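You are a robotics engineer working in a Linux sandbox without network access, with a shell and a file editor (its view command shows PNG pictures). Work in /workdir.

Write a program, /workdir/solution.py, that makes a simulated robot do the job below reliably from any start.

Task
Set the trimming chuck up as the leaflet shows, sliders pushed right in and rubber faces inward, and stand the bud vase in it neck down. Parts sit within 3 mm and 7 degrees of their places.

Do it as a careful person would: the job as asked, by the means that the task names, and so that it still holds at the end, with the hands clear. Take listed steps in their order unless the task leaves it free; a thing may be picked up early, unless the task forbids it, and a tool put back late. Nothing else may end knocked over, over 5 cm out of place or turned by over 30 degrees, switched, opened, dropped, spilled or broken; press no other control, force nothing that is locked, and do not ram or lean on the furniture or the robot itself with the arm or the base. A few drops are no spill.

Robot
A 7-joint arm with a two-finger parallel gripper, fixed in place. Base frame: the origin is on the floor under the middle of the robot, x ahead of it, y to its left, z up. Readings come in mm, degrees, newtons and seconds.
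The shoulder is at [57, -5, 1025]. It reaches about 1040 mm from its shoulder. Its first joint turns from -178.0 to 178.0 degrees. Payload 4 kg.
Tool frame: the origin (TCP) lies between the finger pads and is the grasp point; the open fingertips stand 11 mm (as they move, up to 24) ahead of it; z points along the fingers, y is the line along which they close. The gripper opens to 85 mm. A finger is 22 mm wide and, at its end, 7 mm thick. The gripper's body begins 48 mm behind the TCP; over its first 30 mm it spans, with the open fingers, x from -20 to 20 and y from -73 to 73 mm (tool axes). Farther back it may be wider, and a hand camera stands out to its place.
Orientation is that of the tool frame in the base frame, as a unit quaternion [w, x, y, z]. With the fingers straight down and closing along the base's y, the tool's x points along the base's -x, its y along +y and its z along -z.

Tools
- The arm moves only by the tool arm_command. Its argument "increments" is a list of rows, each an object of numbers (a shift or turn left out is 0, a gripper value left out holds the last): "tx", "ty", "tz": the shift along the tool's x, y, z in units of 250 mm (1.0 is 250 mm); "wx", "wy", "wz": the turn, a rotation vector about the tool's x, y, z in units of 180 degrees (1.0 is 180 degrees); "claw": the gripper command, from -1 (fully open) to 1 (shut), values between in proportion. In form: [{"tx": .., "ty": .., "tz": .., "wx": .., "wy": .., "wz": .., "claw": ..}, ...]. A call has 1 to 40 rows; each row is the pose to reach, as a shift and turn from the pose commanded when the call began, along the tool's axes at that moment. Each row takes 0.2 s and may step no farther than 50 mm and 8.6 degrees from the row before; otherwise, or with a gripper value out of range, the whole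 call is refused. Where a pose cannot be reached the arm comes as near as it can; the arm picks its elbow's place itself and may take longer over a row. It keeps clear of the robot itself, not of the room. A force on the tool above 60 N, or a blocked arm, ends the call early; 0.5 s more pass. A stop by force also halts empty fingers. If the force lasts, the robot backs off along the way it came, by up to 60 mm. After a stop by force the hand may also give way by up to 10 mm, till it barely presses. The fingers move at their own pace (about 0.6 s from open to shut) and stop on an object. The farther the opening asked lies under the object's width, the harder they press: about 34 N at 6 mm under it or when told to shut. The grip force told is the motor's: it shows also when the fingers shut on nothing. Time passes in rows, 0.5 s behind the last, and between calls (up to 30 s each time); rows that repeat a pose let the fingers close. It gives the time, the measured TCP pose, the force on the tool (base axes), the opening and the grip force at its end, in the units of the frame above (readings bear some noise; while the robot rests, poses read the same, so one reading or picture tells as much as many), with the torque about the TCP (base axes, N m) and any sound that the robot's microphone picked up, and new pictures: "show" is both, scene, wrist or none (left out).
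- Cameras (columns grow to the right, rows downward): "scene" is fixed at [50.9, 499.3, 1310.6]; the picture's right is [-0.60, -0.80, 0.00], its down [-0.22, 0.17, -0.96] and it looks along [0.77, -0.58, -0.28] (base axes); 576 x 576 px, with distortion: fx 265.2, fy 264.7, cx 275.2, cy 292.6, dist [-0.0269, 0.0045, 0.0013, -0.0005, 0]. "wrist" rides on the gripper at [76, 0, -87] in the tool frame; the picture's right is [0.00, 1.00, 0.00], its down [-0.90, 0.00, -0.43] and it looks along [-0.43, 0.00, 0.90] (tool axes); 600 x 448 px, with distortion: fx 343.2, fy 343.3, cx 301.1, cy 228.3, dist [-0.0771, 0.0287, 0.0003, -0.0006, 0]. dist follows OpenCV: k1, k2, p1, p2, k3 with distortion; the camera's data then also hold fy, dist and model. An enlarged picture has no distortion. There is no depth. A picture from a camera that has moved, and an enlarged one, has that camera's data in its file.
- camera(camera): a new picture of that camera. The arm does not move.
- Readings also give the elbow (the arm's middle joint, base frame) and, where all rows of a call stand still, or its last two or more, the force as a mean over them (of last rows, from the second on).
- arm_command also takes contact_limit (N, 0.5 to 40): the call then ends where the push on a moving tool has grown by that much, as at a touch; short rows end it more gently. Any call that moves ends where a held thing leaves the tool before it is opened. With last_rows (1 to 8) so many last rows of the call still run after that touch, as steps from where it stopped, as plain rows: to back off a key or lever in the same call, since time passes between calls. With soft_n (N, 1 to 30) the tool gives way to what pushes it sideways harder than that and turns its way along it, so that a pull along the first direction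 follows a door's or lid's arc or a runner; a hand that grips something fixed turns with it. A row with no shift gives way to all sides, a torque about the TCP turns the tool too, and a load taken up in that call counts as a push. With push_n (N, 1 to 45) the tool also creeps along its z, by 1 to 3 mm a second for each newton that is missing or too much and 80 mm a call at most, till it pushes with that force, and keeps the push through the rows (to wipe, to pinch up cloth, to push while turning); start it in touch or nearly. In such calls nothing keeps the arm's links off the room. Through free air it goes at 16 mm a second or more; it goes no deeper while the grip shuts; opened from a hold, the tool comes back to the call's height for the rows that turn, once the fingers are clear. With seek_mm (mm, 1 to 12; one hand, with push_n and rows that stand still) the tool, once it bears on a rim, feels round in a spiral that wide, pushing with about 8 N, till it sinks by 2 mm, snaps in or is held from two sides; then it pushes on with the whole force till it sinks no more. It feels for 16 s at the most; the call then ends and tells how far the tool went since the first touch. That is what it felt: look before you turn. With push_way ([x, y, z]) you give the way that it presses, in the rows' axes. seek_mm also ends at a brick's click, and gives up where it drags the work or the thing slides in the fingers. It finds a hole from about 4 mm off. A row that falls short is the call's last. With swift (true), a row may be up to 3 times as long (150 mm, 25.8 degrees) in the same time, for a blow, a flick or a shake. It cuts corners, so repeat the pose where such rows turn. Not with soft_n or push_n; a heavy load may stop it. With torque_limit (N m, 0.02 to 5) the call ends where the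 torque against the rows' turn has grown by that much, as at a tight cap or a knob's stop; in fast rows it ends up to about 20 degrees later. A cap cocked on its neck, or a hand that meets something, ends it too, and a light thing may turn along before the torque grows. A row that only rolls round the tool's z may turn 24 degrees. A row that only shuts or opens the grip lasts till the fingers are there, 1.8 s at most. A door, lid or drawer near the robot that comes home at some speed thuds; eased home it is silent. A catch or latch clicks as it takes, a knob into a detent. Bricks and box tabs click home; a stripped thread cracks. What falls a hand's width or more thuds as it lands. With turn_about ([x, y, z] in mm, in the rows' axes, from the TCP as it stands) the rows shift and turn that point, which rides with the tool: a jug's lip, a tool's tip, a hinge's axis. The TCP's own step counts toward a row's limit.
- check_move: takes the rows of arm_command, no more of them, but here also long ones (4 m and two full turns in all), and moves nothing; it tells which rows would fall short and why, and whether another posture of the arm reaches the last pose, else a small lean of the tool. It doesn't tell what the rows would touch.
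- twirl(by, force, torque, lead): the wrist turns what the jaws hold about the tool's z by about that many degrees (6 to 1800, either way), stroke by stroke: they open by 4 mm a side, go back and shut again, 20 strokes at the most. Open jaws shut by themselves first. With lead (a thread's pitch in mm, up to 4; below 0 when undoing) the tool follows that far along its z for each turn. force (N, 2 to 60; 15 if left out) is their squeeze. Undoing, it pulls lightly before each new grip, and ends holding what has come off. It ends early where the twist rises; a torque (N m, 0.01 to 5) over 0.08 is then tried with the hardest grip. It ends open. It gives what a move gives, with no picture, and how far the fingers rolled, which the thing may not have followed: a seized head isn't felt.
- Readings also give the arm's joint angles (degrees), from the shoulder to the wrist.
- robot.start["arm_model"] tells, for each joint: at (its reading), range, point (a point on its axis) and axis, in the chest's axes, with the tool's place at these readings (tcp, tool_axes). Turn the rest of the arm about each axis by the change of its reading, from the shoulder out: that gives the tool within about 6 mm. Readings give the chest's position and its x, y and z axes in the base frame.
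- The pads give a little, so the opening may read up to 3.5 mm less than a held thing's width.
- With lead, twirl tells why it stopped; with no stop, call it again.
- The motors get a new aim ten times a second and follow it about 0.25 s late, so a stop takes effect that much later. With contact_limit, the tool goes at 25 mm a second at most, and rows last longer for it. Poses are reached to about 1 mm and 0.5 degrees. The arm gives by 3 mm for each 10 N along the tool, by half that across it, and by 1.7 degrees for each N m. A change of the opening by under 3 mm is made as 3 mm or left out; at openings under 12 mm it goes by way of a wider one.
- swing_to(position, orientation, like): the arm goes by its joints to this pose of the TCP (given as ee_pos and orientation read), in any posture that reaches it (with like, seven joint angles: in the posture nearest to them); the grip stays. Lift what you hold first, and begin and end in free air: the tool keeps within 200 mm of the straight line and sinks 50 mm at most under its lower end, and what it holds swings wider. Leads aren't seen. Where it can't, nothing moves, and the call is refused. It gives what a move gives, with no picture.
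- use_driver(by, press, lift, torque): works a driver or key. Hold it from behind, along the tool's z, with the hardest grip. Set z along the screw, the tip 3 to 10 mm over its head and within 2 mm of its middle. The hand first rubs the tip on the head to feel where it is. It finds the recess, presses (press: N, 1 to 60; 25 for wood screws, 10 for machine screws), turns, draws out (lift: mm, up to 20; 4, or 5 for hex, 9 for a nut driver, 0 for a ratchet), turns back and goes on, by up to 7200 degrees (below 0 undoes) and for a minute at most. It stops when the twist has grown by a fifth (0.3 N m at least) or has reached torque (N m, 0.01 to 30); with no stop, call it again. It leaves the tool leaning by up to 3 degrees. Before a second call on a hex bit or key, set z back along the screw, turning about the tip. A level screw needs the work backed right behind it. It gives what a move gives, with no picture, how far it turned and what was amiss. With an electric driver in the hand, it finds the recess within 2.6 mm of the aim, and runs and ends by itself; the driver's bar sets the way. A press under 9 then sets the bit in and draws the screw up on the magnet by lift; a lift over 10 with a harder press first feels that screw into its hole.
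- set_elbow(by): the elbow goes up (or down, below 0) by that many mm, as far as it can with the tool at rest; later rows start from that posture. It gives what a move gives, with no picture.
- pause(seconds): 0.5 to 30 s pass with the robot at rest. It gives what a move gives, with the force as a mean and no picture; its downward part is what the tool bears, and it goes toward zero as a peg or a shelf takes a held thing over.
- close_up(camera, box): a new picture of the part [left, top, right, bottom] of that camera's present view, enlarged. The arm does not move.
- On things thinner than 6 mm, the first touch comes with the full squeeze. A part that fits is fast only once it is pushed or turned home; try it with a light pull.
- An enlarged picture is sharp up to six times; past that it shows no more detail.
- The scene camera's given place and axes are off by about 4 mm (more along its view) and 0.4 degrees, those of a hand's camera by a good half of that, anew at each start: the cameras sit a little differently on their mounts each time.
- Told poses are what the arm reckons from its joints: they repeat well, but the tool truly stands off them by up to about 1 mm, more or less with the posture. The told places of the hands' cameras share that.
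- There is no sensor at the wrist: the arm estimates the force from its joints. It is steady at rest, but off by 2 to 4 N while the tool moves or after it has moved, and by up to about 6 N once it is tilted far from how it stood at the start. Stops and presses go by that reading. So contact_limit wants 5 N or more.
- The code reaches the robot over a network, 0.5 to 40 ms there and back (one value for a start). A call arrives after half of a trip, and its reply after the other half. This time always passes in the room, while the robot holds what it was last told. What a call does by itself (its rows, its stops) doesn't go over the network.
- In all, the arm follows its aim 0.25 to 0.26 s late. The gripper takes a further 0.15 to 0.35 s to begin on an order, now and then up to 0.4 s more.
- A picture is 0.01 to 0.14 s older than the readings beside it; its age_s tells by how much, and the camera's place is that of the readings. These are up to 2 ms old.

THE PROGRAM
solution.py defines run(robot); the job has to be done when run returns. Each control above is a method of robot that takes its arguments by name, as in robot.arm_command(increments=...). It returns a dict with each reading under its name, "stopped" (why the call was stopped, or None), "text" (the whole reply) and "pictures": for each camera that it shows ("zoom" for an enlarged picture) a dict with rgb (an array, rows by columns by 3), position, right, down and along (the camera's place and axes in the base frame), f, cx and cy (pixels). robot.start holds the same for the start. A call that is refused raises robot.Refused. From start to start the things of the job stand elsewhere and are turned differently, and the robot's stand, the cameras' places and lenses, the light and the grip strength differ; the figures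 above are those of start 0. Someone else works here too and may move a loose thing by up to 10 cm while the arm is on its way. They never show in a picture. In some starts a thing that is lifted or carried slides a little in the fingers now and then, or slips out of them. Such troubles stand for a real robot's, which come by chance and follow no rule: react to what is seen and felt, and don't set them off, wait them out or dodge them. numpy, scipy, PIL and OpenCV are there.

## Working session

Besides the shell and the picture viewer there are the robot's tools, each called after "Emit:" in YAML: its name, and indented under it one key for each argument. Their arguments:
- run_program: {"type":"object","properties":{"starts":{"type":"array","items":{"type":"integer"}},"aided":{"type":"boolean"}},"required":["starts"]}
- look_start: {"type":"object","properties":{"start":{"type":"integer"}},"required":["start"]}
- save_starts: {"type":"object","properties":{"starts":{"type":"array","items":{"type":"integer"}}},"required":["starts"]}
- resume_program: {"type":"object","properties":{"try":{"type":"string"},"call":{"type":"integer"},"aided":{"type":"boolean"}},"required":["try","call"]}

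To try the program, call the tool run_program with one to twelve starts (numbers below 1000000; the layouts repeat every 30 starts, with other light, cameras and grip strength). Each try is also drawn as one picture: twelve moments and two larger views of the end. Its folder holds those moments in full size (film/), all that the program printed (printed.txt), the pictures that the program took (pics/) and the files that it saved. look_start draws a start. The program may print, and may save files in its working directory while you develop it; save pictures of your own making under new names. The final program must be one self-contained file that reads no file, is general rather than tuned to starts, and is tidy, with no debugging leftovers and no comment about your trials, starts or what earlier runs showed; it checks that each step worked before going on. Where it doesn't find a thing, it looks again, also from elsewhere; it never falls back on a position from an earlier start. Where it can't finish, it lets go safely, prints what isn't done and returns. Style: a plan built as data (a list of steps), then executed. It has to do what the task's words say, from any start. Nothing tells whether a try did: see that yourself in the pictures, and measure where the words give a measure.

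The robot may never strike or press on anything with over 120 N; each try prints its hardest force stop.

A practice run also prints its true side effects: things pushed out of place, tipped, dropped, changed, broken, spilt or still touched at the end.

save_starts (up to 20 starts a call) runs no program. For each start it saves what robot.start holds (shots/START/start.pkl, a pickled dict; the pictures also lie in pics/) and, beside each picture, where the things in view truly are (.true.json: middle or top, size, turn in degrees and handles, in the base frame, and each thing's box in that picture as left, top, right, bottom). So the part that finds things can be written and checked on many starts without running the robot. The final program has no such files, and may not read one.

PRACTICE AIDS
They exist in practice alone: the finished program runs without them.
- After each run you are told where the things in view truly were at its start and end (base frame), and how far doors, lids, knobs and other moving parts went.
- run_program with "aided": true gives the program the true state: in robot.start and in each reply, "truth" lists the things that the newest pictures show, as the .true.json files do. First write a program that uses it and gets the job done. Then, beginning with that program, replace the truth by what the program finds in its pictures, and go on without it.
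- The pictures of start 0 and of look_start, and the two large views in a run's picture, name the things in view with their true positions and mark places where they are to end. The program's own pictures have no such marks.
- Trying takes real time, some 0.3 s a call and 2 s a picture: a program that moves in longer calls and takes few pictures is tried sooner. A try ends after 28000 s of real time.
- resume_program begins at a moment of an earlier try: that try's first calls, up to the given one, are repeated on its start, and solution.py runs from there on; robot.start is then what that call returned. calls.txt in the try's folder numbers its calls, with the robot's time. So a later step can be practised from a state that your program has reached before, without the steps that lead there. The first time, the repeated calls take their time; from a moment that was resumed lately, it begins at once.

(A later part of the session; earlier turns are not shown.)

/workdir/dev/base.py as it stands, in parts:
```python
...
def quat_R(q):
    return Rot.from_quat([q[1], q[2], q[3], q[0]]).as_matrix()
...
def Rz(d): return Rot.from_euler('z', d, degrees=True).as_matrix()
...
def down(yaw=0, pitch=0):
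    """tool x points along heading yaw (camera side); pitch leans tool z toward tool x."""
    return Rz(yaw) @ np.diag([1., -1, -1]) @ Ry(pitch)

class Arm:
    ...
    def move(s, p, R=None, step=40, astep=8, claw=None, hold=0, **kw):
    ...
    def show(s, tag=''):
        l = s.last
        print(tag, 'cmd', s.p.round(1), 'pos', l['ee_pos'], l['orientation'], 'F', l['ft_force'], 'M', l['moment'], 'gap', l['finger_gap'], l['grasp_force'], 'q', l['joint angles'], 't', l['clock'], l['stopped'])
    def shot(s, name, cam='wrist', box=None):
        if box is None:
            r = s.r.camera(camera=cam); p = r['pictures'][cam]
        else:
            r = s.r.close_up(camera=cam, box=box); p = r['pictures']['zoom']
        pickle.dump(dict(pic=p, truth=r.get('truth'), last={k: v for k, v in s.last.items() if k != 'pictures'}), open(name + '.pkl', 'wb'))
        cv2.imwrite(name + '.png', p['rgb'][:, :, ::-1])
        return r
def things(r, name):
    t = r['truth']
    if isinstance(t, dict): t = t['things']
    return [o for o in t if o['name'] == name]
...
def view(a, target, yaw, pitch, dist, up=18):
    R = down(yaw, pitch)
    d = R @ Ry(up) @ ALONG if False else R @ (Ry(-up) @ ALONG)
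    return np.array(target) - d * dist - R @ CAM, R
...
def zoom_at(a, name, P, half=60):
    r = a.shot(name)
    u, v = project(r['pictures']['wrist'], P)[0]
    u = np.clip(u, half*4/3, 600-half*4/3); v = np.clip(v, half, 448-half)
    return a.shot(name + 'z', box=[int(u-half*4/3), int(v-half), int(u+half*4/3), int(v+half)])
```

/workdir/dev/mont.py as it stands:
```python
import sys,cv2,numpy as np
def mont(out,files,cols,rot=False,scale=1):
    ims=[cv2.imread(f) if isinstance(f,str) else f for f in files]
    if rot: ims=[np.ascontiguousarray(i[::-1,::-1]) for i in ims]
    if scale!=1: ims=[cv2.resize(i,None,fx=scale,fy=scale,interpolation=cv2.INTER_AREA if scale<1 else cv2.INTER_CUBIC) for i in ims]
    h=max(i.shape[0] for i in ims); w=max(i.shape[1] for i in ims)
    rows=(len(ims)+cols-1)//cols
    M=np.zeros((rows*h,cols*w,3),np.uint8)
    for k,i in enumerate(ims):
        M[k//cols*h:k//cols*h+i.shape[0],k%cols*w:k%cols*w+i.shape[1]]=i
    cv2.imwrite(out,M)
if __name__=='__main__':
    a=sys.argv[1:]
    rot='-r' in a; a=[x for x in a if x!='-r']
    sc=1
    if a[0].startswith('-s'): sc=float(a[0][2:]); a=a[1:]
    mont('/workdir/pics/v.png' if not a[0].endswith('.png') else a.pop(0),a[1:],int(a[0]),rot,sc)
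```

View /workdir/pics/a.png

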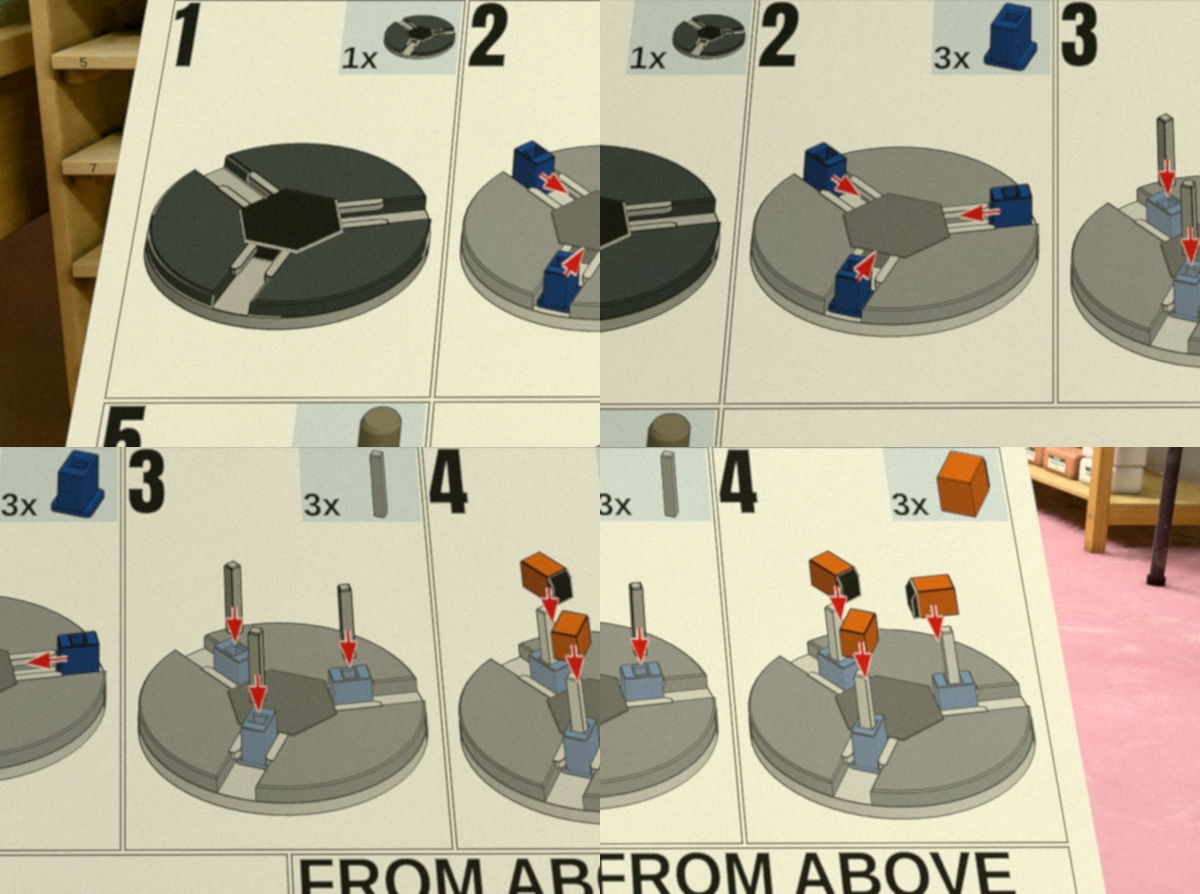

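View /workdir/pics/b.png

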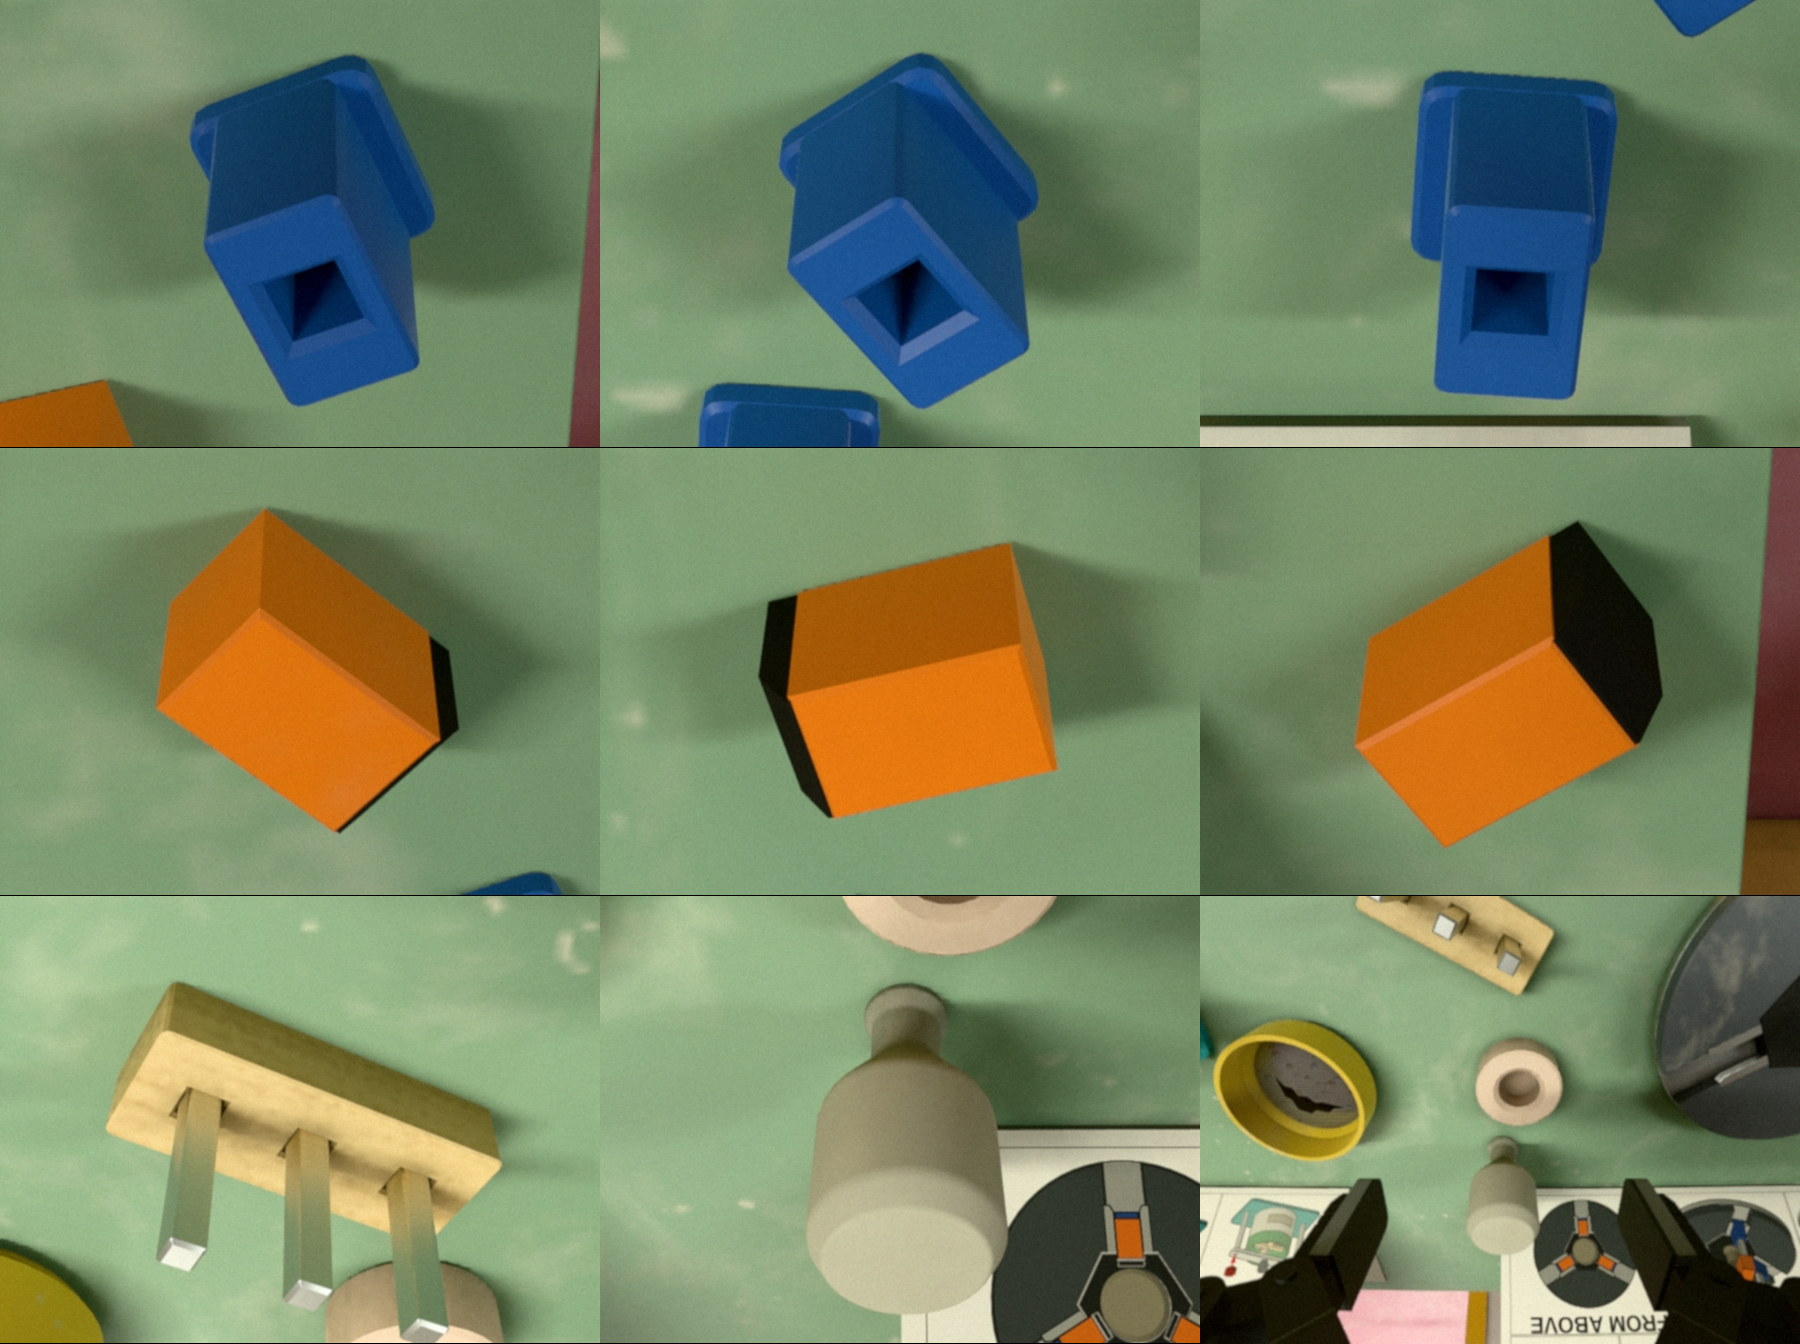

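```bash
cd /workdir; cat >> dev/base.py <<'EOF'
def goto(a, p, yaw, pitch=0, **kw):
    """Move with the yaw unwrapped so the last joint stays in range."""
    R0 = a.R
    y0 = np.degrees(np.arctan2(-R0[0, 1] * -1, -R0[1, 1])) if False else np.degrees(np.arctan2(R0[0, 1], -R0[1, 1]))
    az0 = np.degrees(np.arctan2(a.p[1], a.p[0] - 60))
    q7 = a.last['joint angles'][6]
    y0 = az0 + q7 + (y0 - az0 - q7 + 180) % 360 - 180
    pit0 = np.degrees(np.arcsin(np.clip(-R0[2, 0] * -1, -1, 1)))
    p0 = a.p.copy(); p = np.array(p, float)
    n = int(max(1, np.ceil(abs(yaw - y0) / 100)))
    for k in range(1, n + 1):
        a.move(p0 + (p - p0) * k / n, down(y0 + (yaw - y0) * k / n, pitch), hold=1 if k == n else 0, **kw)
    return a.last
EOF
cat dev/base.py > solution.py; cat >> solution.py <<'EOF'

def run(robot):
    a = Arm(robot)
    T = robot.start
    pl = np.array(things(robot.start, 'chuck plate')[0]['centre'])
    goto(a, [480, 55, 1020], 120); a.show()
    k = 0
    for yaw, pitch, d in [(120, 0, 260), (60, 0, 260), (0, 15, 260), (-60, 0, 260), (-120, 0, 260), (-120, -25, 260), (-60, 30, 260), (60, -25, 260), (120, 30, 260)]:
        p, R = view(a, pl + [0, 0, 10], yaw, pitch, d, up=8)
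        goto(a, p, yaw, pitch); a.show()
        zoom_at(a, f'pl{k}', pl + [0, 0, 10], 100)
        a.shot(f'pl{k}f', box=[120, 230, 480, 448])
        k += 1
    goto(a, [480, 55, 1000], 120); a.show()
    for nm, i in [('chuck slider', 0), ('chuck jaw', 1), ('rod block', 0), ('upturned bud vase', 0)]:
        o = things(T, nm)[i]
        for k, (yaw, pitch) in enumerate([(120, 0), (60, -25), (-60, 20), (-120, -30)]):
            if 'vase' in nm and abs(yaw) < 90: yaw = np.sign(yaw) * 90
            p, R = view(a, o['centre'], yaw, pitch, 240 if nm[0] == 'c' else 330, up=10)
            goto(a, p, yaw, pitch); a.show()
            zoom_at(a, nm[-3:] + str(k), o['centre'], 48 if nm[0] == 'c' else 75)
        goto(a, [480, 55, 1000], 0); a.show()
EOF
```

```text
(no output)
```

Emit:
run_program:
  starts: [1]
  aided: true

```text
start 1: the program ran to its end; ended at 107 s after 102 calls; force stops 0; side effects: none; picture: runs/006_start1/film.png
truly, at the start (base frame, mm): chuck plate middle [534.0, 78.0, 753.0], turned -87.0 degrees; chuck slider middle [489.0, 317.0, 758.0], turned -157.0 degrees; square rod middle [493.0, -149.0, 781.0], turned -118.0 degrees; chuck jaw middle [421.0, 285.0, 754.0], turned -131.0 degrees; chuck slider middle [620.0, 257.0, 758.0], turned -144.0 degrees; square rod middle [476.0, -181.0, 781.0], turned -118.0 degrees; chuck jaw middle [547.0, 267.0, 754.0], turned 105.0 degrees; chuck slider middle [680.0, 236.0, 758.0], turned 175.0 degrees; square rod middle [459.0, -212.0, 781.0], turned -118.0 degrees; chuck jaw middle [720.0, 322.0, 754.0], turned -56.0 degrees; upturned bud vase middle [675.0, -153.0, 793.0], turned 56.0 degrees; bisque collar middle [595.0, -140.0, 755.0], turned -90.0 degrees;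 rod block middle [476.0, -181.0, 752.0], turned -118.0 degrees; leaflet middle [825.0, 55.0, 873.0], turned -90.0 degrees; torn screen middle [600.0, -320.0, 760.0], turned -90.0 degrees
truly, at the end (base frame, mm): chuck plate middle [534.0, 78.0, 753.0], turned -87.0 degrees; chuck slider middle [489.0, 317.0, 758.0], turned -157.0 degrees; square rod middle [493.0, -149.0, 781.0], turned -118.0 degrees; chuck jaw middle [421.0, 285.0, 754.0], turned -131.0 degrees; chuck slider middle [620.0, 257.0, 758.0], turned -144.0 degrees; square rod middle [476.0, -181.0, 781.0], turned -118.0 degrees; chuck slider middle [680.0, 236.0, 758.0], turned 175.0 degrees; square rod middle [459.0, -212.0, 781.0], turned -118.0 degrees; chuck jaw middle [720.0, 322.0, 754.0], turned -56.0 degrees; upturned bud vase middle [675.0, -153.0, 793.0], turned 56.0 degrees; rod block middle [476.0, -181.0, 752.0], turned -118.0 degrees; bisque collar middle [595.0, -140.0, 755.0], turned -90.0 degrees; leaflet middle [825.0, 55.0, 873.0], turned -90.0 degrees; torn screen middle [600.0, -320.0, 760.0], turned -90.0 degrees; red thumb nut middle [477.0, -393.0, 876.0], turned -71.0 degrees
, 870.5] [0.029, 0.902, -0.408, 0.137] F [0.4, 3.0, -1.2] M [-0.45, 0.11, -0.09] gap 85.2 0.0 q [40.6, 40.0, 13.0, 85.6, 8.6, 49.3, -85.0] t 58.3 None
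 cmd [492.5 172.6 816.3] pos [521.3, 155.4, 801.8] [0.234, -0.556, 0.775, 0.19] F [-1.1, 2.6, -2.7] M [-0.13, -0.26, -0.15] gap 85.2 0.1 q [-17.4, 44.4, -21.9, 112.3, -49.5, 25.4, -60.9] t 61.1 None
 cmd [ 480.   55. 1000.] pos [535.2, 21.4, 973.9] [-0.045, 0.993, 0.105, 0.001] F [0.8, 0.4, -0.7] M [-0.09, 0.18, -0.03] gap 85.2 0.1 q [-14.7, 28.2, -21.5, 85.4, 5.2, 68.2, 5.7] t 65.8 None
 cmd [418.3 -81.  933.8] pos [502.5, -117.8, 895.4] [-0.023, 0.406, 0.913, 0.041] F [0.3, 3.0, -0.7] M [-0.47, 0.02, -0.05] gap 85.2 0.0 q [-48.7, 40.6, -50.3, 94.0, 28.5, 61.7, 123.3] t 70.9 None
 cmd [566.8 -23.8 868. ] pos [634.8, -25.4, 836.6] [0.088, 0.795, 0.581, -0.153] F [0.0, 1.5, -0.5] M [-0.26, 0.11, -0.1] gap 85.2 0.0 q [-1.4, 56.2, -18.5, 61.8, 32.6, 78.5, 50.6] t 73.5 None
 cmd [ 499.2 -221.1  962.4] pos [610.4, -240.1, 912.2] [0.03, 0.903, -0.407, 0.136] F [-0.1, 3.3, -1.8] M [-0.55, 0.07, -0.02] gap 85.2 0.2 q [-18.1, 35.6, 5.7, 84.4, 0.9, 44.6, -26.8] t 78.6 None
 cmd [ 380.5 -346.3  851.7] pos [541.8, -359.8, 813.9] [0.185, -0.591, 0.767, 0.169] F [22.4, 30.1, 29.0] M [-3.59, 2.37, 1.46] gap 85.2 0.2 q [-46.6, 66.8, 5.2, 42.9, -26.7, 90.2, -50.7] t 81.4 None
 cmd [ 480.   55. 1000.] pos [534.8, 21.7, 975.0] [-0.046, 0.994, 0.104, 0.002] F [1.9, 1.2, -2.0] M [-0.19, 0.28, -0.08] gap 85.2 0.1 q [-13.1, 27.7, -18.9, 85.6, 3.7, 68.0, 6.9] t 86.1 None
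 cmd [617.3 -53.  974.8] pos [691.5, -53.6, 941.6] [-0.023, 0.406, 0.912, 0.042] F [-0.5, 2.0, -0.8] M [-0.41, -0.11, -0.13] gap 85.2 0.0 q [-20.4, 56.1, -40.6, 45.1, 27.3, 86.8, 125.1] t 90.5 None
 cmd [675.   28.5 909. ] pos [730.3, 42.9, 883.5] [0.136, 0.621, 0.765, -0.104] F [-0.2, 2.0, 0.5] M [-0.31, 0.12, -0.08] gap 85.2 0.0 q [5.1, 59.8, -22.8, 45.0, 39.7, 81.3, 77.0] t 93.0 None
 cmd [ 675.  -199.3 1003.4] pos [777.1, -182.2, 955.6] [0.072, 0.784, -0.606, 0.111] F [0.6, 0.9, -0.9] M [-0.25, 0.25, -0.04] gap 85.2 0.0 q [-8.7, 70.7, 9.5, 2.1, 4.1, 99.6, -63.2] t 100.2 None
 cmd [ 579.5 -318.3  892.7] pos [766.8, -198.1, 938.9] [0.033, 0.768, -0.635, 0.074] F [-0.1, 1.7, -1.6] M [-0.34, 0.17, 0.04] gap 85.2 0.1 q [-12.6, 71.5, 9.9, 2.3, -2.6, 100.3, -64.5] t 101.5 None
 cmd [ 480.   55. 1000.] pos [449.5, 25.4, 839.2] [0.333, 0.885, 0.324, -0.032] F [2.3, -0.5, -0.6] M [0.02, 0.47, -0.27] gap 85.2 0.1 q [35.9, 37.6, 5.5, 115.0, 46.1, 50.8, -28.2] t 107.3 None
```

```bash
cd /workdir; head -19 runs/006_start1/printed.txt | cut -c1-210; python3 -c "
import pickle
for k in ['pl5','pl6','der3','jaw0']:
    d=pickle.load(open(f'runs/006_start1/{k}.pkl','rb')); print(d['last']['text'][:300],'\n')
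"
```

```text
 cmd [ 480.   55. 1020.] pos [479.6, 55.4, 1019.8] [0.001, 0.5, 0.866, -0.002] F [1.8, 1.3, -0.4] M [-0.23, 0.05, -0.02] gap 85.2 0.0 q [-22.4, 22.7, -43.0, 89.7, 16.2, 74.1, 97.0] t 2.3 None
 cmd [500.3 136.4 892.9] pos [500.7, 136.4, 892.3] [0.001, 0.5, 0.866, 0.0] F [-0.3, 2.1, -3.4] M [-0.42, 0.04, 0.0] gap 85.2 0.1 q [-6.9, 35.4, -37.4, 96.0, 24.9, 57.1, 80.7] t 3.8 None
 cmd [567.7 136.4 892.9] pos [567.5, 135.9, 893.0] [0.0, 0.867, 0.498, 0.0] F [2.2, 1.1, -2.0] M [-0.12, 0.24, 0.02] gap 85.2 0.0 q [3.1, 39.0, -20.3, 82.5, 14.4, 61.1, 33.7] t 6.2 None
 cmd [565.5  78.  905.9] pos [565.6, 77.2, 906.1] [-0.001, 0.991, -0.001, 0.131] F [1.7, 2.0, -0.9] M [-0.37, 0.23, -0.09] gap 85.2 0.0 q [8.2, 26.5, -2.6, 102.2, 6.3, 36.7, -15.0] t 8.6 None
 cmd [567.7  19.6 892.9] pos [567.9, 18.9, 893.1] [0.0, 0.866, -0.501, 0.001] F [-0.4, 2.6, -0.2] M [-0.31, 0.03, -0.11] gap 85.2 0.1 q [9.6, 35.1, 12.2, 87.4, -8.1, 58.3, -55.4] t 11.0 None
 cmd [500.3  19.6 892.9] pos [500.3, 19.8, 892.9] [0.001, -0.501, 0.866, -0.001] F [2.1, 1.5, -1.1] M [-0.18, 0.28, -0.04] gap 85.2 0.1 q [22.2, 29.0, 28.6, 101.9, -16.7, 53.2, -106.5] t 13.4 None
 cmd [476.  -22.4 852.3] pos [475.4, -22.6, 851.8] [0.187, -0.489, 0.845, 0.108] F [0.2, 4.6, -3.0] M [-0.35, -0.12, -0.22] gap 85.2 0.1 q [-22.4, 28.6, -1.4, 117.8, -42.1, 37.2, -63.8] t 15.0 None
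 cmd [530.7  83.7 909.2] pos [531.0, 83.7, 908.8] [0.13, 0.837, -0.483, 0.222] F [-0.6, 3.4, -1.9] M [-0.58, -0.1, -0.05] gap 85.2 0.1 q [44.0, 31.8, 22.5, 101.4, 24.5, 48.8, -101.2] t 17.8 None
 cmd [592.  178.4 852.3] pos [591.9, 178.4, 852.3] [0.109, 0.845, 0.489, -0.188] F [0.0, -0.4, -1.1] M [-0.08, 0.1, -0.17] gap 85.2 0.1 q [21.2, 61.5, -13.9, 47.4, 24.4, 94.6, 26.8] t 22.8 None
 cmd [537.3  72.3 909.2] pos [537.5, 71.6, 909.5] [-0.222, 0.482, 0.838, 0.13] F [1.8, 2.7, -3.0] M [-0.23, 0.33, 0.05] gap 85.2 0.0 q [-31.5, 53.3, -51.8, 76.1, 11.5, 76.4, 106.6] t 25.7 None
 cmd [ 480.   55. 1000.] pos [480.1, 54.9, 1000.3] [0.003, 0.5, 0.866, 0.001] F [0.6, 1.6, -2.3] M [-0.29, 0.1, 0.03] gap 85.2 0.1 q [-26.8, 25.5, -50.0, 92.4, 20.5, 71.3, 93.0] t 27.3 None
 cmd [457.4 371.8 866.5] pos [457.6, 371.2, 865.8] [0.0, 0.501, 0.866, 0.001] F [0.8, 1.6, -1.8] M [-0.22, 0.07, -0.09] gap 85.2 0.1 q [21.9, 47.7, -39.7, 79.7, 31.8, 63.8, 53.5] t 29.9 None
 cmd [540.6 406.4 829.6] pos [531.1, 401.9, 833.3] [0.096, 0.817, 0.544, -0.167] F [1.6, -0.6, -1.5] M [-0.13, 0.35, -0.16] gap 85.2 0.0 q [43.4, 81.0, -19.0, 4.6, 26.6, 115.6, 24.5] t 32.6 None
 cmd [500.2 297.7 881.6] pos [503.9, 286.8, 879.6] [0.052, 0.884, -0.443, 0.142] F [-0.1, 3.1, -0.8] M [-0.42, 0.05, -0.08] gap 85.2 0.1 q [50.9, 38.7, 13.4, 86.6, 11.0, 55.1, -99.9] t 37.8 None
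 cmd [434.5 222.6 820.3] pos [447.7, 206.5, 813.8] [0.228, -0.527, 0.802, 0.164] F [0.0, 4.7, -2.0] M [-0.44, -0.13, -0.38] gap 85.2 0.1 q [-20.9, 42.5, -41.6, 127.1, -50.6, 1.9, -71.2] t 40.6 None
 cmd [ 480.   55. 1000.] pos [513.9, 36.7, 985.1] [-0.027, 0.998, 0.061, 0.0] F [0.4, 2.3, -1.4] M [-0.28, -0.01, -0.15] gap 85.2 0.1 q [-10.5, 24.4, -18.9, 88.6, 5.0, 68.1, -1.7] t 45.3 None
 cmd [515.4 321.8 862.5] pos [516.1, 313.3, 861.3] [-0.014, 0.446, 0.895, 0.023] F [0.6, 1.2, -0.9] M [-0.19, -0.03, -0.04] gap 85.2 0.0 q [10.3, 49.6, -43.5, 79.5, 33.3, 62.4, 69.2] t 49.7 None
 cmd [598.6 356.4 825.6] pos [587.5, 355.6, 830.8] [0.088, 0.794, 0.582, -0.152] F [0.8, 0.7, -1.1] M [-0.22, 0.25, -0.1] gap 85.2 0.1 q [38.2, 81.9, -20.0, 2.1, 30.0, 113.8, 36.3] t 52.4 None
 cmd [558.2 247.7 877.6] pos [570.9, 236.3, 870.5] [0.029, 0.902, -0.408, 0.137] F [0.4, 3.0, -1.2] M [-0.45, 0.11, -0.09] gap 85.2 0.0 q [40.6, 40.0, 13.0, 85.6, 8.6, 49.3, -85.0] t 58.3 None
clock: 15.0
ee_pos: [475.4, -22.6, 851.8]
orientation: [0.187, -0.489, 0.845, 0.108]
ft_force: [0.2, 4.6, -3.0]
moment: [-0.35, -0.12, -0.22]
finger_gap: 85.2
grasp_force: 0.1
joint angles: [-22.4, 28.6, -1.4, 117.8, -42.1, 37.2, -63.8]
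elbow: [244.1, -81.8, 1393.9]
joints allow a turn about the too 

clock: 17.8
ee_pos: [531.0, 83.7, 908.8]
orientation: [0.13, 0.837, -0.483, 0.222]
ft_force: [-0.6, 3.4, -1.9]
moment: [-0.58, -0.1, -0.05]
finger_gap: 85.2
grasp_force: 0.1
joint angles: [44.0, 31.8, 22.5, 101.4, 24.5, 48.8, -101.2]
elbow: [225.0, 151.2, 1381.1]
joints allow a turn about the tool's 

clock: 40.6
ee_pos: [447.7, 206.5, 813.8]
orientation: [0.228, -0.527, 0.802, 0.164]
ft_force: [0.0, 4.7, -2.0]
moment: [-0.44, -0.13, -0.38]
finger_gap: 85.2
grasp_force: 0.1
joint angles: [-20.9, 42.5, -41.6, 127.1, -50.6, 1.9, -71.2]
elbow: [320.0, -106.9, 1338.0]
joints allow a turn about the to 

clock: 49.7
ee_pos: [516.1, 313.3, 861.3]
orientation: [-0.014, 0.446, 0.895, 0.023]
ft_force: [0.6, 1.2, -0.9]
moment: [-0.19, -0.03, -0.04]
finger_gap: 85.2
grasp_force: 0.0
joint angles: [10.3, 49.6, -43.5, 79.5, 33.3, 62.4, 69.2]
elbow: [373.9, 50.0, 1300.9]
joints allow a turn about the tool's  
```

```bash
cd /workdir; python3 -c "
import pickle,json,numpy as np
for k in ['pl5','der1']:
    d=pickle.load(open(f'runs/006_start1/{k}.pkl','rb')); print(d['last']['text'][250:],'\n', d['last'].keys())
for i in range(30):
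    t=json.load(open(f'shots/{i}/pics/000_scene.true.json'))['things']
    f=lambda n:sorted(int(np.hypot(o['centre'][0]-60,o['centre'][1])) for o in t if o['name']==n)
    print(i,f('chuck plate'),f('chuck slider'),f('chuck jaw'),f('upturned bud vase'),f('square rod')[1])
"; cd runs/006_start1;  python3 ../../dev/mont.py ../../pics/b.png 3 pl[0256]z.png pl7z.png pl0f.png
```

```text
, -81.8, 1393.9]
joints allow a turn about the tool's z of: [130.0, -340.0]
chest position: [-0.2, 0.2, 1024.8]
chest axes: [[1.0, -0.0001, 0.0], [0.0001, 1.0, 0.0], [0.0, 0.0, 1.0]] 
 dict_keys(['stopped', 'text', 'clock', 'ee_pos', 'orientation', 'ft_force', 'moment', 'finger_gap', 'grasp_force', 'joint angles', 'elbow', "joints allow a turn about the tool's z of", 'chest position', 'chest axes', 'truth'])
80.9, 1092.2]
out of reach, approached as far as the arm can: row 9 (row 9: joint 4, 6 at its end (1 is at the shoulder); short by 12.0 mm and 8.0 degrees)
joints allow a turn about the tool's z of: [200.0, -150.0]
chest position: [-0.2, 0.2, 1024.8]
chest axes: [[1.0, 0.0, 0.0], [0.0, 1.0, 0.0], [0.0, 0.0, 1.0]] 
 dict_keys(['stopped', 'text', 'clock', 'ee_pos', 'orientation', 'ft_force', 'moment', 'finger_gap', 'grasp_force', 'joint angles', 'elbow', 'out of reach, approached as far as the arm can', "joints allow a turn about the tool's z of", 'chest position', 'chest axes', 'truth'])
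0 [668] [631, 678, 787] [504, 582, 749] [681] 541
1 [480] [533, 616, 663] [459, 555, 734] [633] 453
2 [635] [680, 763, 820] [588, 658, 762] [642] 444
3 [581] [583, 644, 663] [435, 552, 746] [713] 425
4 [599] [549, 671, 711] [393, 528, 590] [526] 398
5 [602] [507, 556, 584] [433, 444, 681] [653] 483
6 [512] [349, 390, 540] [599, 678, 708] [669] 452
7 [566] [486, 638, 696] [569, 592, 698] [537] 411
8 [629] [530, 619, 695] [628, 758, 815] [682] 506
9 [618] [587, 661, 674] [442, 744, 767] [718] 482
10 [631] [458, 590, 661] [420, 559, 754] [659] 460
11 [617] [531, 598, 683] [457, 650, 804] [739] 521
12 [580] [570, 654, 705] [457, 568, 757] [727] 581
13 [599] [596, 658, 744] [544, 550, 724] [669] 420
14 [547] [495, 616, 713] [401, 619, 699] [677] 433
15 [625] [634, 685, 767] [444, 603, 772] [601] 439
16 [691] [558, 666, 841] [517, 546, 851] [720] 500
17 [535] [580, 595, 636] [343, 486, 530] [651] 419
18 [585] [541, 606, 712] [551, 655, 715] [668] 383
19 [498] [338, 506, 603] [400, 464, 621] [547] 419
20 [453] [492, 545, 643] [428, 513, 599] [613] 419
21 [609] [474, 510, 754] [525, 702, 810] [675] 372
22 [557] [510, 576, 697] [642, 733, 766] [508] 403
23 [610] [438, 443, 661] [513, 573, 717] [728] 510
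24 [563] [482, 589, 689] [394, 519, 747] [670] 521
25 [498] [460, 542, 602] [468, 603, 689] [596] 427
26 [623] [601, 689, 762] [430, 640, 682] [720] 513
27 [680] [522, 631, 709] [575, 674, 784] [700] 476
28 [629] [525, 644, 709] [622, 690, 894] [719] 481
29 [512] [435, 491, 601] [367, 584, 713] [667] 504
```

View /workdir/pics/b.png

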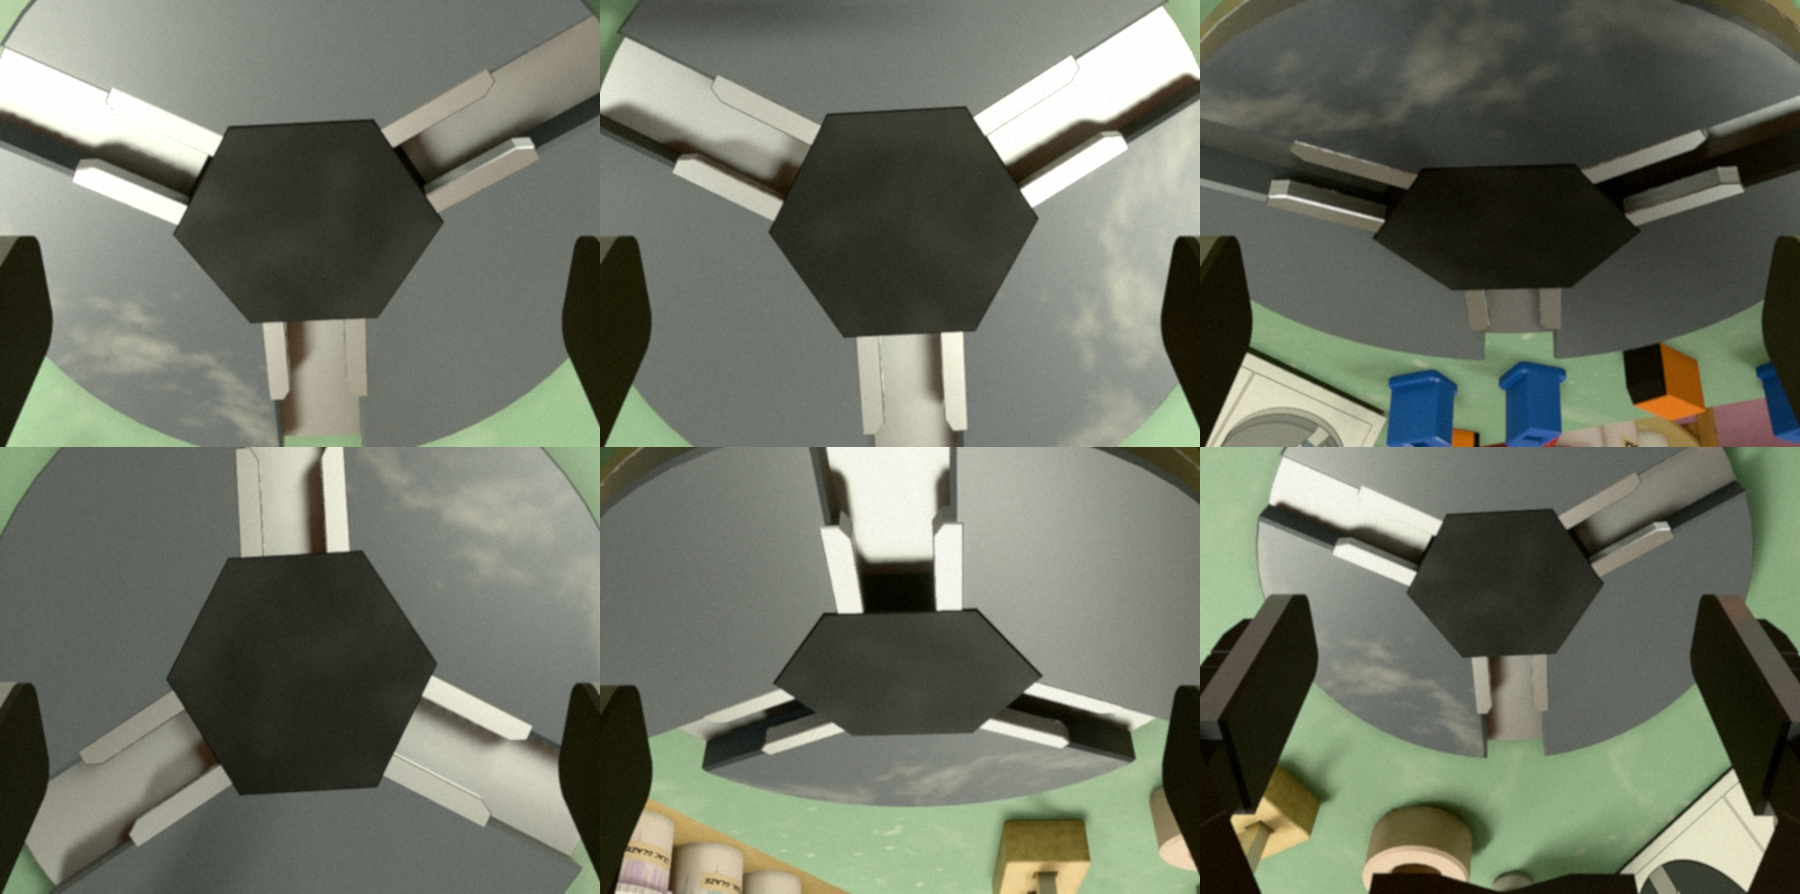

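```bash
cd /workdir; cat > dev/vis.py <<'EOF'
import numpy as np, cv2, pickle
from scipy.spatial import ConvexHull
from scipy.spatial.transform import Rotation as Rot
from scipy.optimize import least_squares
from base import *

def T4(R=np.eye(3), p=(0,0,0)):
    T=np.eye(4); T[:3,:3]=R; T[:3,3]=p; return T
def ap(T,P): return np.asarray(P,float)@T[:3,:3].T+T[:3,3]
def twist(v): return T4(Rot.from_rotvec(np.radians(v[3:6])).as_matrix(), v[:3])
def xyza(x,y,z,a): return T4(Rz(a),(x,y,z))
class View:
    def __init__(s,pic,last=None):
        s.K=np.array([[pic['f'],0,pic['cx']],[0,pic.get('fy',pic['f']),pic['cy']],[0,0,1]])
        rgb=pic['rgb']
        if 'dist' in pic: rgb=cv2.undistort(rgb,s.K,np.array(pic['dist']))
        s.rgb=rgb; s.img=cv2.GaussianBlur(rgb.astype(np.float32),(0,0),0.7)
        R=Rot.from_matrix(np.stack([pic['right'],pic['down'],pic['along']],1)).as_matrix()
        s.told=T4(R,pic['position']); s.last=last
        if last: s.tool=T4(quat_R(last['orientation']),last['ee_pos']); s.gap=last['finger_gap']
    def pix(s,Pc):
        return Pc[:,:2]/Pc[:,2:]*[s.K[0,0],s.K[1,1]]+s.K[:2,2]
def load(f):
    d=pickle.load(open(f,'rb')); v=View(d['pic'],d['last']); v.truth=d['truth']; v.name=f; return v
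def solid(P):
    return np.unique(ConvexHull(P).equations.round(6),axis=0)
def prism(poly,z0,z1): return [(x,y,z) for x,y in poly for z in (z0,z1)]
def box(x0,x1,y0,y1,z0,z1): return [(x,y,z) for x in(x0,x1) for y in(y0,y1) for z in(z0,z1)]
def hidden(C,P,solids,m=0.25):
    out=np.zeros(len(P),bool); D=P-C
    for E in solids:
        a=E[:,:3]@C+E[:,3]+m; b=D@E[:,:3].T
        with np.errstate(divide='ignore',invalid='ignore'): t=-a/b
        lo=np.where(b<0,t,0).max(1).clip(0); hi=np.where(b>0,t,1).min(1).clip(None,1)
        out|=lo<hi
    return out
def search(v,uv,n,rng):
    s=np.arange(-rng-1,rng+1.01,0.5); t=n[:,::-1]*[1,-1]
    prof=0
    for o in(-2,-1,0,1,2):
        q=(uv+t*o)[:,None]+n[:,None]*s[None,:,None]
        prof=prof+cv2.remap(v.img,q[...,0].astype(np.float32),q[...,1].astype(np.float32),cv2.INTER_CUBIC,borderMode=cv2.BORDER_REPLICATE)/5
    g=np.linalg.norm(prof[:,2:]-prof[:,:-2],axis=2); s=s[1:-1]
    pk=(g[:,1:-1]>=g[:,:-2])&(g[:,1:-1]>g[:,2:])
    sc=np.where(pk,np.minimum(g[:,1:-1],40)*np.exp(-.5*(s[1:-1]/rng)**2),0)
    k=sc.argmax(1)+1; i=np.arange(len(uv))
    a,b,c=g[i,k-1],g[i,k],g[i,k+1]
    off=s[k]+0.25*(a-c)/np.minimum(a-2*b+c,-1e-6)
    return off,np.where(sc.max(1)>0,b,0)
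def samples(edges,n):
    E=np.array(edges,float); out=[];tg=[]
    for (a,b),k in zip(E,n):
        u=(np.arange(k)+.5)/k; u=.08+.84*u if k>1 else u
        out.append(a+(b-a)*u[:,None]); tg.append(np.tile((b-a)/np.linalg.norm(b-a),(k,1)))
    return np.vstack(out),np.vstack(tg)
def fit(views,model,x0,ranges,step=3,prior=None,extra=None,ming=5):
    """model(x, i) -> (camera-from-object, edges, solids)"""
    x=np.array(x0,float)
    cnt=[[max(1,int(np.linalg.norm(np.subtract(a,b))/step)) for a,b in model(x,i)[1]] for i in range(len(views))]
    for rng in ranges:
        obs=[]
        for i,v in enumerate(views):
            T,edges,solids=model(x,i,True)
            P,tg=samples(edges,cnt[i]); Pc=ap(T,P); uv=v.pix(Pc)
            d=v.pix(ap(T,P+tg*.5))-uv; L=np.linalg.norm(d,axis=1); n=d[:,::-1]*[1,-1]/L[:,None]
            h,w=v.img.shape[:2]
            ok=~hidden(np.linalg.inv(T)[:3,3],P,solids)&(uv>4).all(1)&(uv<[w-5,h-5]).all(1)&(Pc[:,2]>20)
            if extra: ok&=extra(v,Pc,uv)
            idx=np.nonzero(ok)[0]
            if len(idx)==0: obs.append((idx,np.zeros((0,2)),np.zeros((0,2)))); continue
            off,g=search(v,uv[idx],n[idx],rng); k=g>ming
            obs.append((idx[k],uv[idx][k]+n[idx][k]*off[k,None],n[idx][k]))
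        def res(x,split=False):
            r=[]
            for i,v in enumerate(views):
                T,edges,_=model(x,i); idx,q,n=obs[i]
                r.append(((v.pix(ap(T,samples(edges,cnt[i])[0][idx]))-q)*n).sum(1))
            if split: return r
            return np.concatenate(r+([prior(x)] if prior else []))
        for it in range(3):
            r=res(x); J=np.stack([(res(x+np.eye(len(x))[k]*1e-3)-r)/1e-3 for k in range(len(x))],1)
            for _ in range(3):
                if _==0: dx=np.zeros(len(x))
                w=1/(1+((r+J@dx)/max(.5,rng/4))**2); w[sum(len(o[0]) for o in obs):]=1
                dx=-np.linalg.solve(J.T@(J*w[:,None])+1e-4*np.eye(len(x)),J.T@(w*r))
            x=x+dx
    return x,res(x,True),obs
def draw(v,T,edges,solids,obs=None,sc=1):
    im=cv2.resize(v.rgb[:,:,::-1],None,fx=sc,fy=sc,interpolation=cv2.INTER_CUBIC)
    P,_=samples(edges,[max(1,int(np.linalg.norm(np.subtract(a,b))/1.5)) for a,b in edges])
    ok=~hidden(np.linalg.inv(T)[:3,3],P,solids)
    for u in v.pix(ap(T,P[ok])):
        u=(u+.5)*sc-.5
        if abs(u).max()<1e4: cv2.circle(im,(int(round(u[0])),int(round(u[1]))),0 if sc==1 else 1,(255,0,255),-1)
    return im
def ring(poly,z): return [((*poly[i],z),(*poly[(i+1)%len(poly)],z)) for i in range(len(poly))]
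EOF
cat > dev/geo_plate.py <<'EOF'
from vis import *
from mont import mont
import sys
views=[load(f'../runs/006_start1/pl{k}z.pkl') for k in range(9)]
names='ap zh zs zl zf w li lo le lc R'.split()
g0=[42,27,24,25,12,16.5,12,20,80,5,115]
def plate(g,sol=False):
    a,zh,zs,zl,zf,w,li,lo,le,lc,R=g
    hexa=[(a/np.cos(np.pi/6)*np.cos(t),a/np.cos(np.pi/6)*np.sin(t)) for t in np.radians(np.arange(30,390,60))]
    E=ring(hexa,zh); S=[prism(hexa,0,zh)]
    for k in range(3):
        T=xyza(0,0,0,120*k); e=[]
        for s in(1,-1):
            e+=[((a,s*li,zl),(le-lc,s*li,zl)),((a,s*lo,zl),(le,s*lo,zl)),((le,s*(li+4),zl),(le,s*lo,zl)),((le,s*w,zs),(113,s*w,zs)),((le,s*w,zf),(113,s*w,zf))]
            S.append(ap(T,box(a,le-lc,s*li,s*lo,zl-5,zl)))
        ts=np.radians(np.linspace(9,111,35)); arc=[(R*np.cos(t),R*np.sin(t)) for t in ts]
        e+=ring(arc,zs)[:-1]
        ts=np.radians(np.linspace(-7,7,6)); e+=ring([(R*np.cos(t),R*np.sin(t)) for t in ts],zf)[:-1]
        S.append(ap(T,prism(arc[::3]+[arc[-1],(113,w),(w/np.tan(np.pi/3),w),tuple(ap(xyza(0,0,0,120),[[113,-w,0]])[0,:2])],0,zs)))
        E+=[ap(T,q) for q in e]
    return E,([solid(s) for s in S] if sol else None)
def nofing(v,Pc,uv):
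    u=Pc[:,:2]/Pc[:,2:]*343.2+[301,228]
    return ~((u[:,1]>275)&(abs(u[:,0]-301)>108))
def model(x,i,sol=False):
    g=g0 if len(x)==10 else x[10:21]
    E,S=plate(g,sol); T=views[i].told@twist(x[4:10])
    if len(x)>21: T=T4(p=x[21+3*i:24+3*i])@T
    return np.linalg.inv(T)@xyza(*x[:4]),E,S
if __name__=='__main__':
    x=[534,78,740,-57,0,0,0,0,0,0]
    x,r,o=fit(views,model,x,[14,10],extra=nofing,step=5); print(x.round(2))
    x,r,o=fit(views,model,list(x)+g0,[10,6,4,3],extra=nofing,step=4,prior=lambda x:[(x[11]-27)*100]); print(x[:10].round(2),dict(zip(names,x[10:].round(2))),[np.median(abs(q)).round(2) for q in r])
    x,r,o=fit(views,model,list(x)+[0]*27,[4,3,2],extra=nofing,step=4,prior=lambda x:np.r_[(x[11]-27)*100,x[21:]*1]); print(x[:10].round(2),dict(zip(names,x[10:].round(2))),x[21:].reshape(-1,3).round(2),[np.median(abs(q)).round(2) for q in r])
    mont('../pics/b.png',[draw(views[i],*model(x,i,True),sc=1.5) for i in (0,5,6,7)],2)
EOF
cd dev; time python3 geo_plate.py | sed 's/np.float64//g'
```

```text
[ 5.3452e+02  7.8740e+01  7.4136e+02 -5.6110e+01 -2.4100e+00  4.2400e+00
 -1.5890e+01  1.4300e+00  1.4000e-01 -6.0000e-01]
[ 5.3460e+02  7.8820e+01  7.4064e+02 -5.6540e+01 -1.4400e+00 -4.9200e+00
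 -3.8750e+01  1.6000e-01 -5.0000e-02 -2.2000e-01] {'ap': (45.54), 'zh': (27.0), 'zs': (25.02), 'zl': (26.84), 'zf': (10.54), 'w': (17.92), 'li': (12.63), 'lo': (21.3), 'le': (88.72), 'lc': (-25.38), 'R': (130.56)} [(0.34), (0.57), (0.32), (0.28), (0.92), (0.58), (0.86), (0.5), (1.17)]
[ 5.3452e+02  7.8460e+01  7.3796e+02 -5.6740e+01 -1.7000e-01  1.2210e+01
  8.9370e+01  1.0000e-01 -2.8000e-01 -4.0000e-02] {'ap': (25.95), 'zh': (27.0), 'zs': (25.98), 'zl': (26.98), 'zf': (17.78), 'w': (10.23), 'li': (7.21), 'lo': (12.11), 'le': (50.47), 'lc': (-64.11), 'R': (74.33)} [[-0.09  0.05  0.34]
 [ 0.12  0.11  0.13]
 [-0.06  0.   -0.18]
 [-0.16  0.1   0.18]
 [ 0.14 -0.19  0.2 ]
 [ 0.39 -0.15 -0.07]
 [-0.37 -0.13  0.12]
 [-0.28 -0.04 -0.48]
 [ 0.32  0.24 -0.25]] [(0.32), (0.21), (0.17), (0.21), (0.36), (0.43), (0.15), (0.28), (0.17)]
real	0m18.480s
user	0m19.700s
sys	0m0.116s
```

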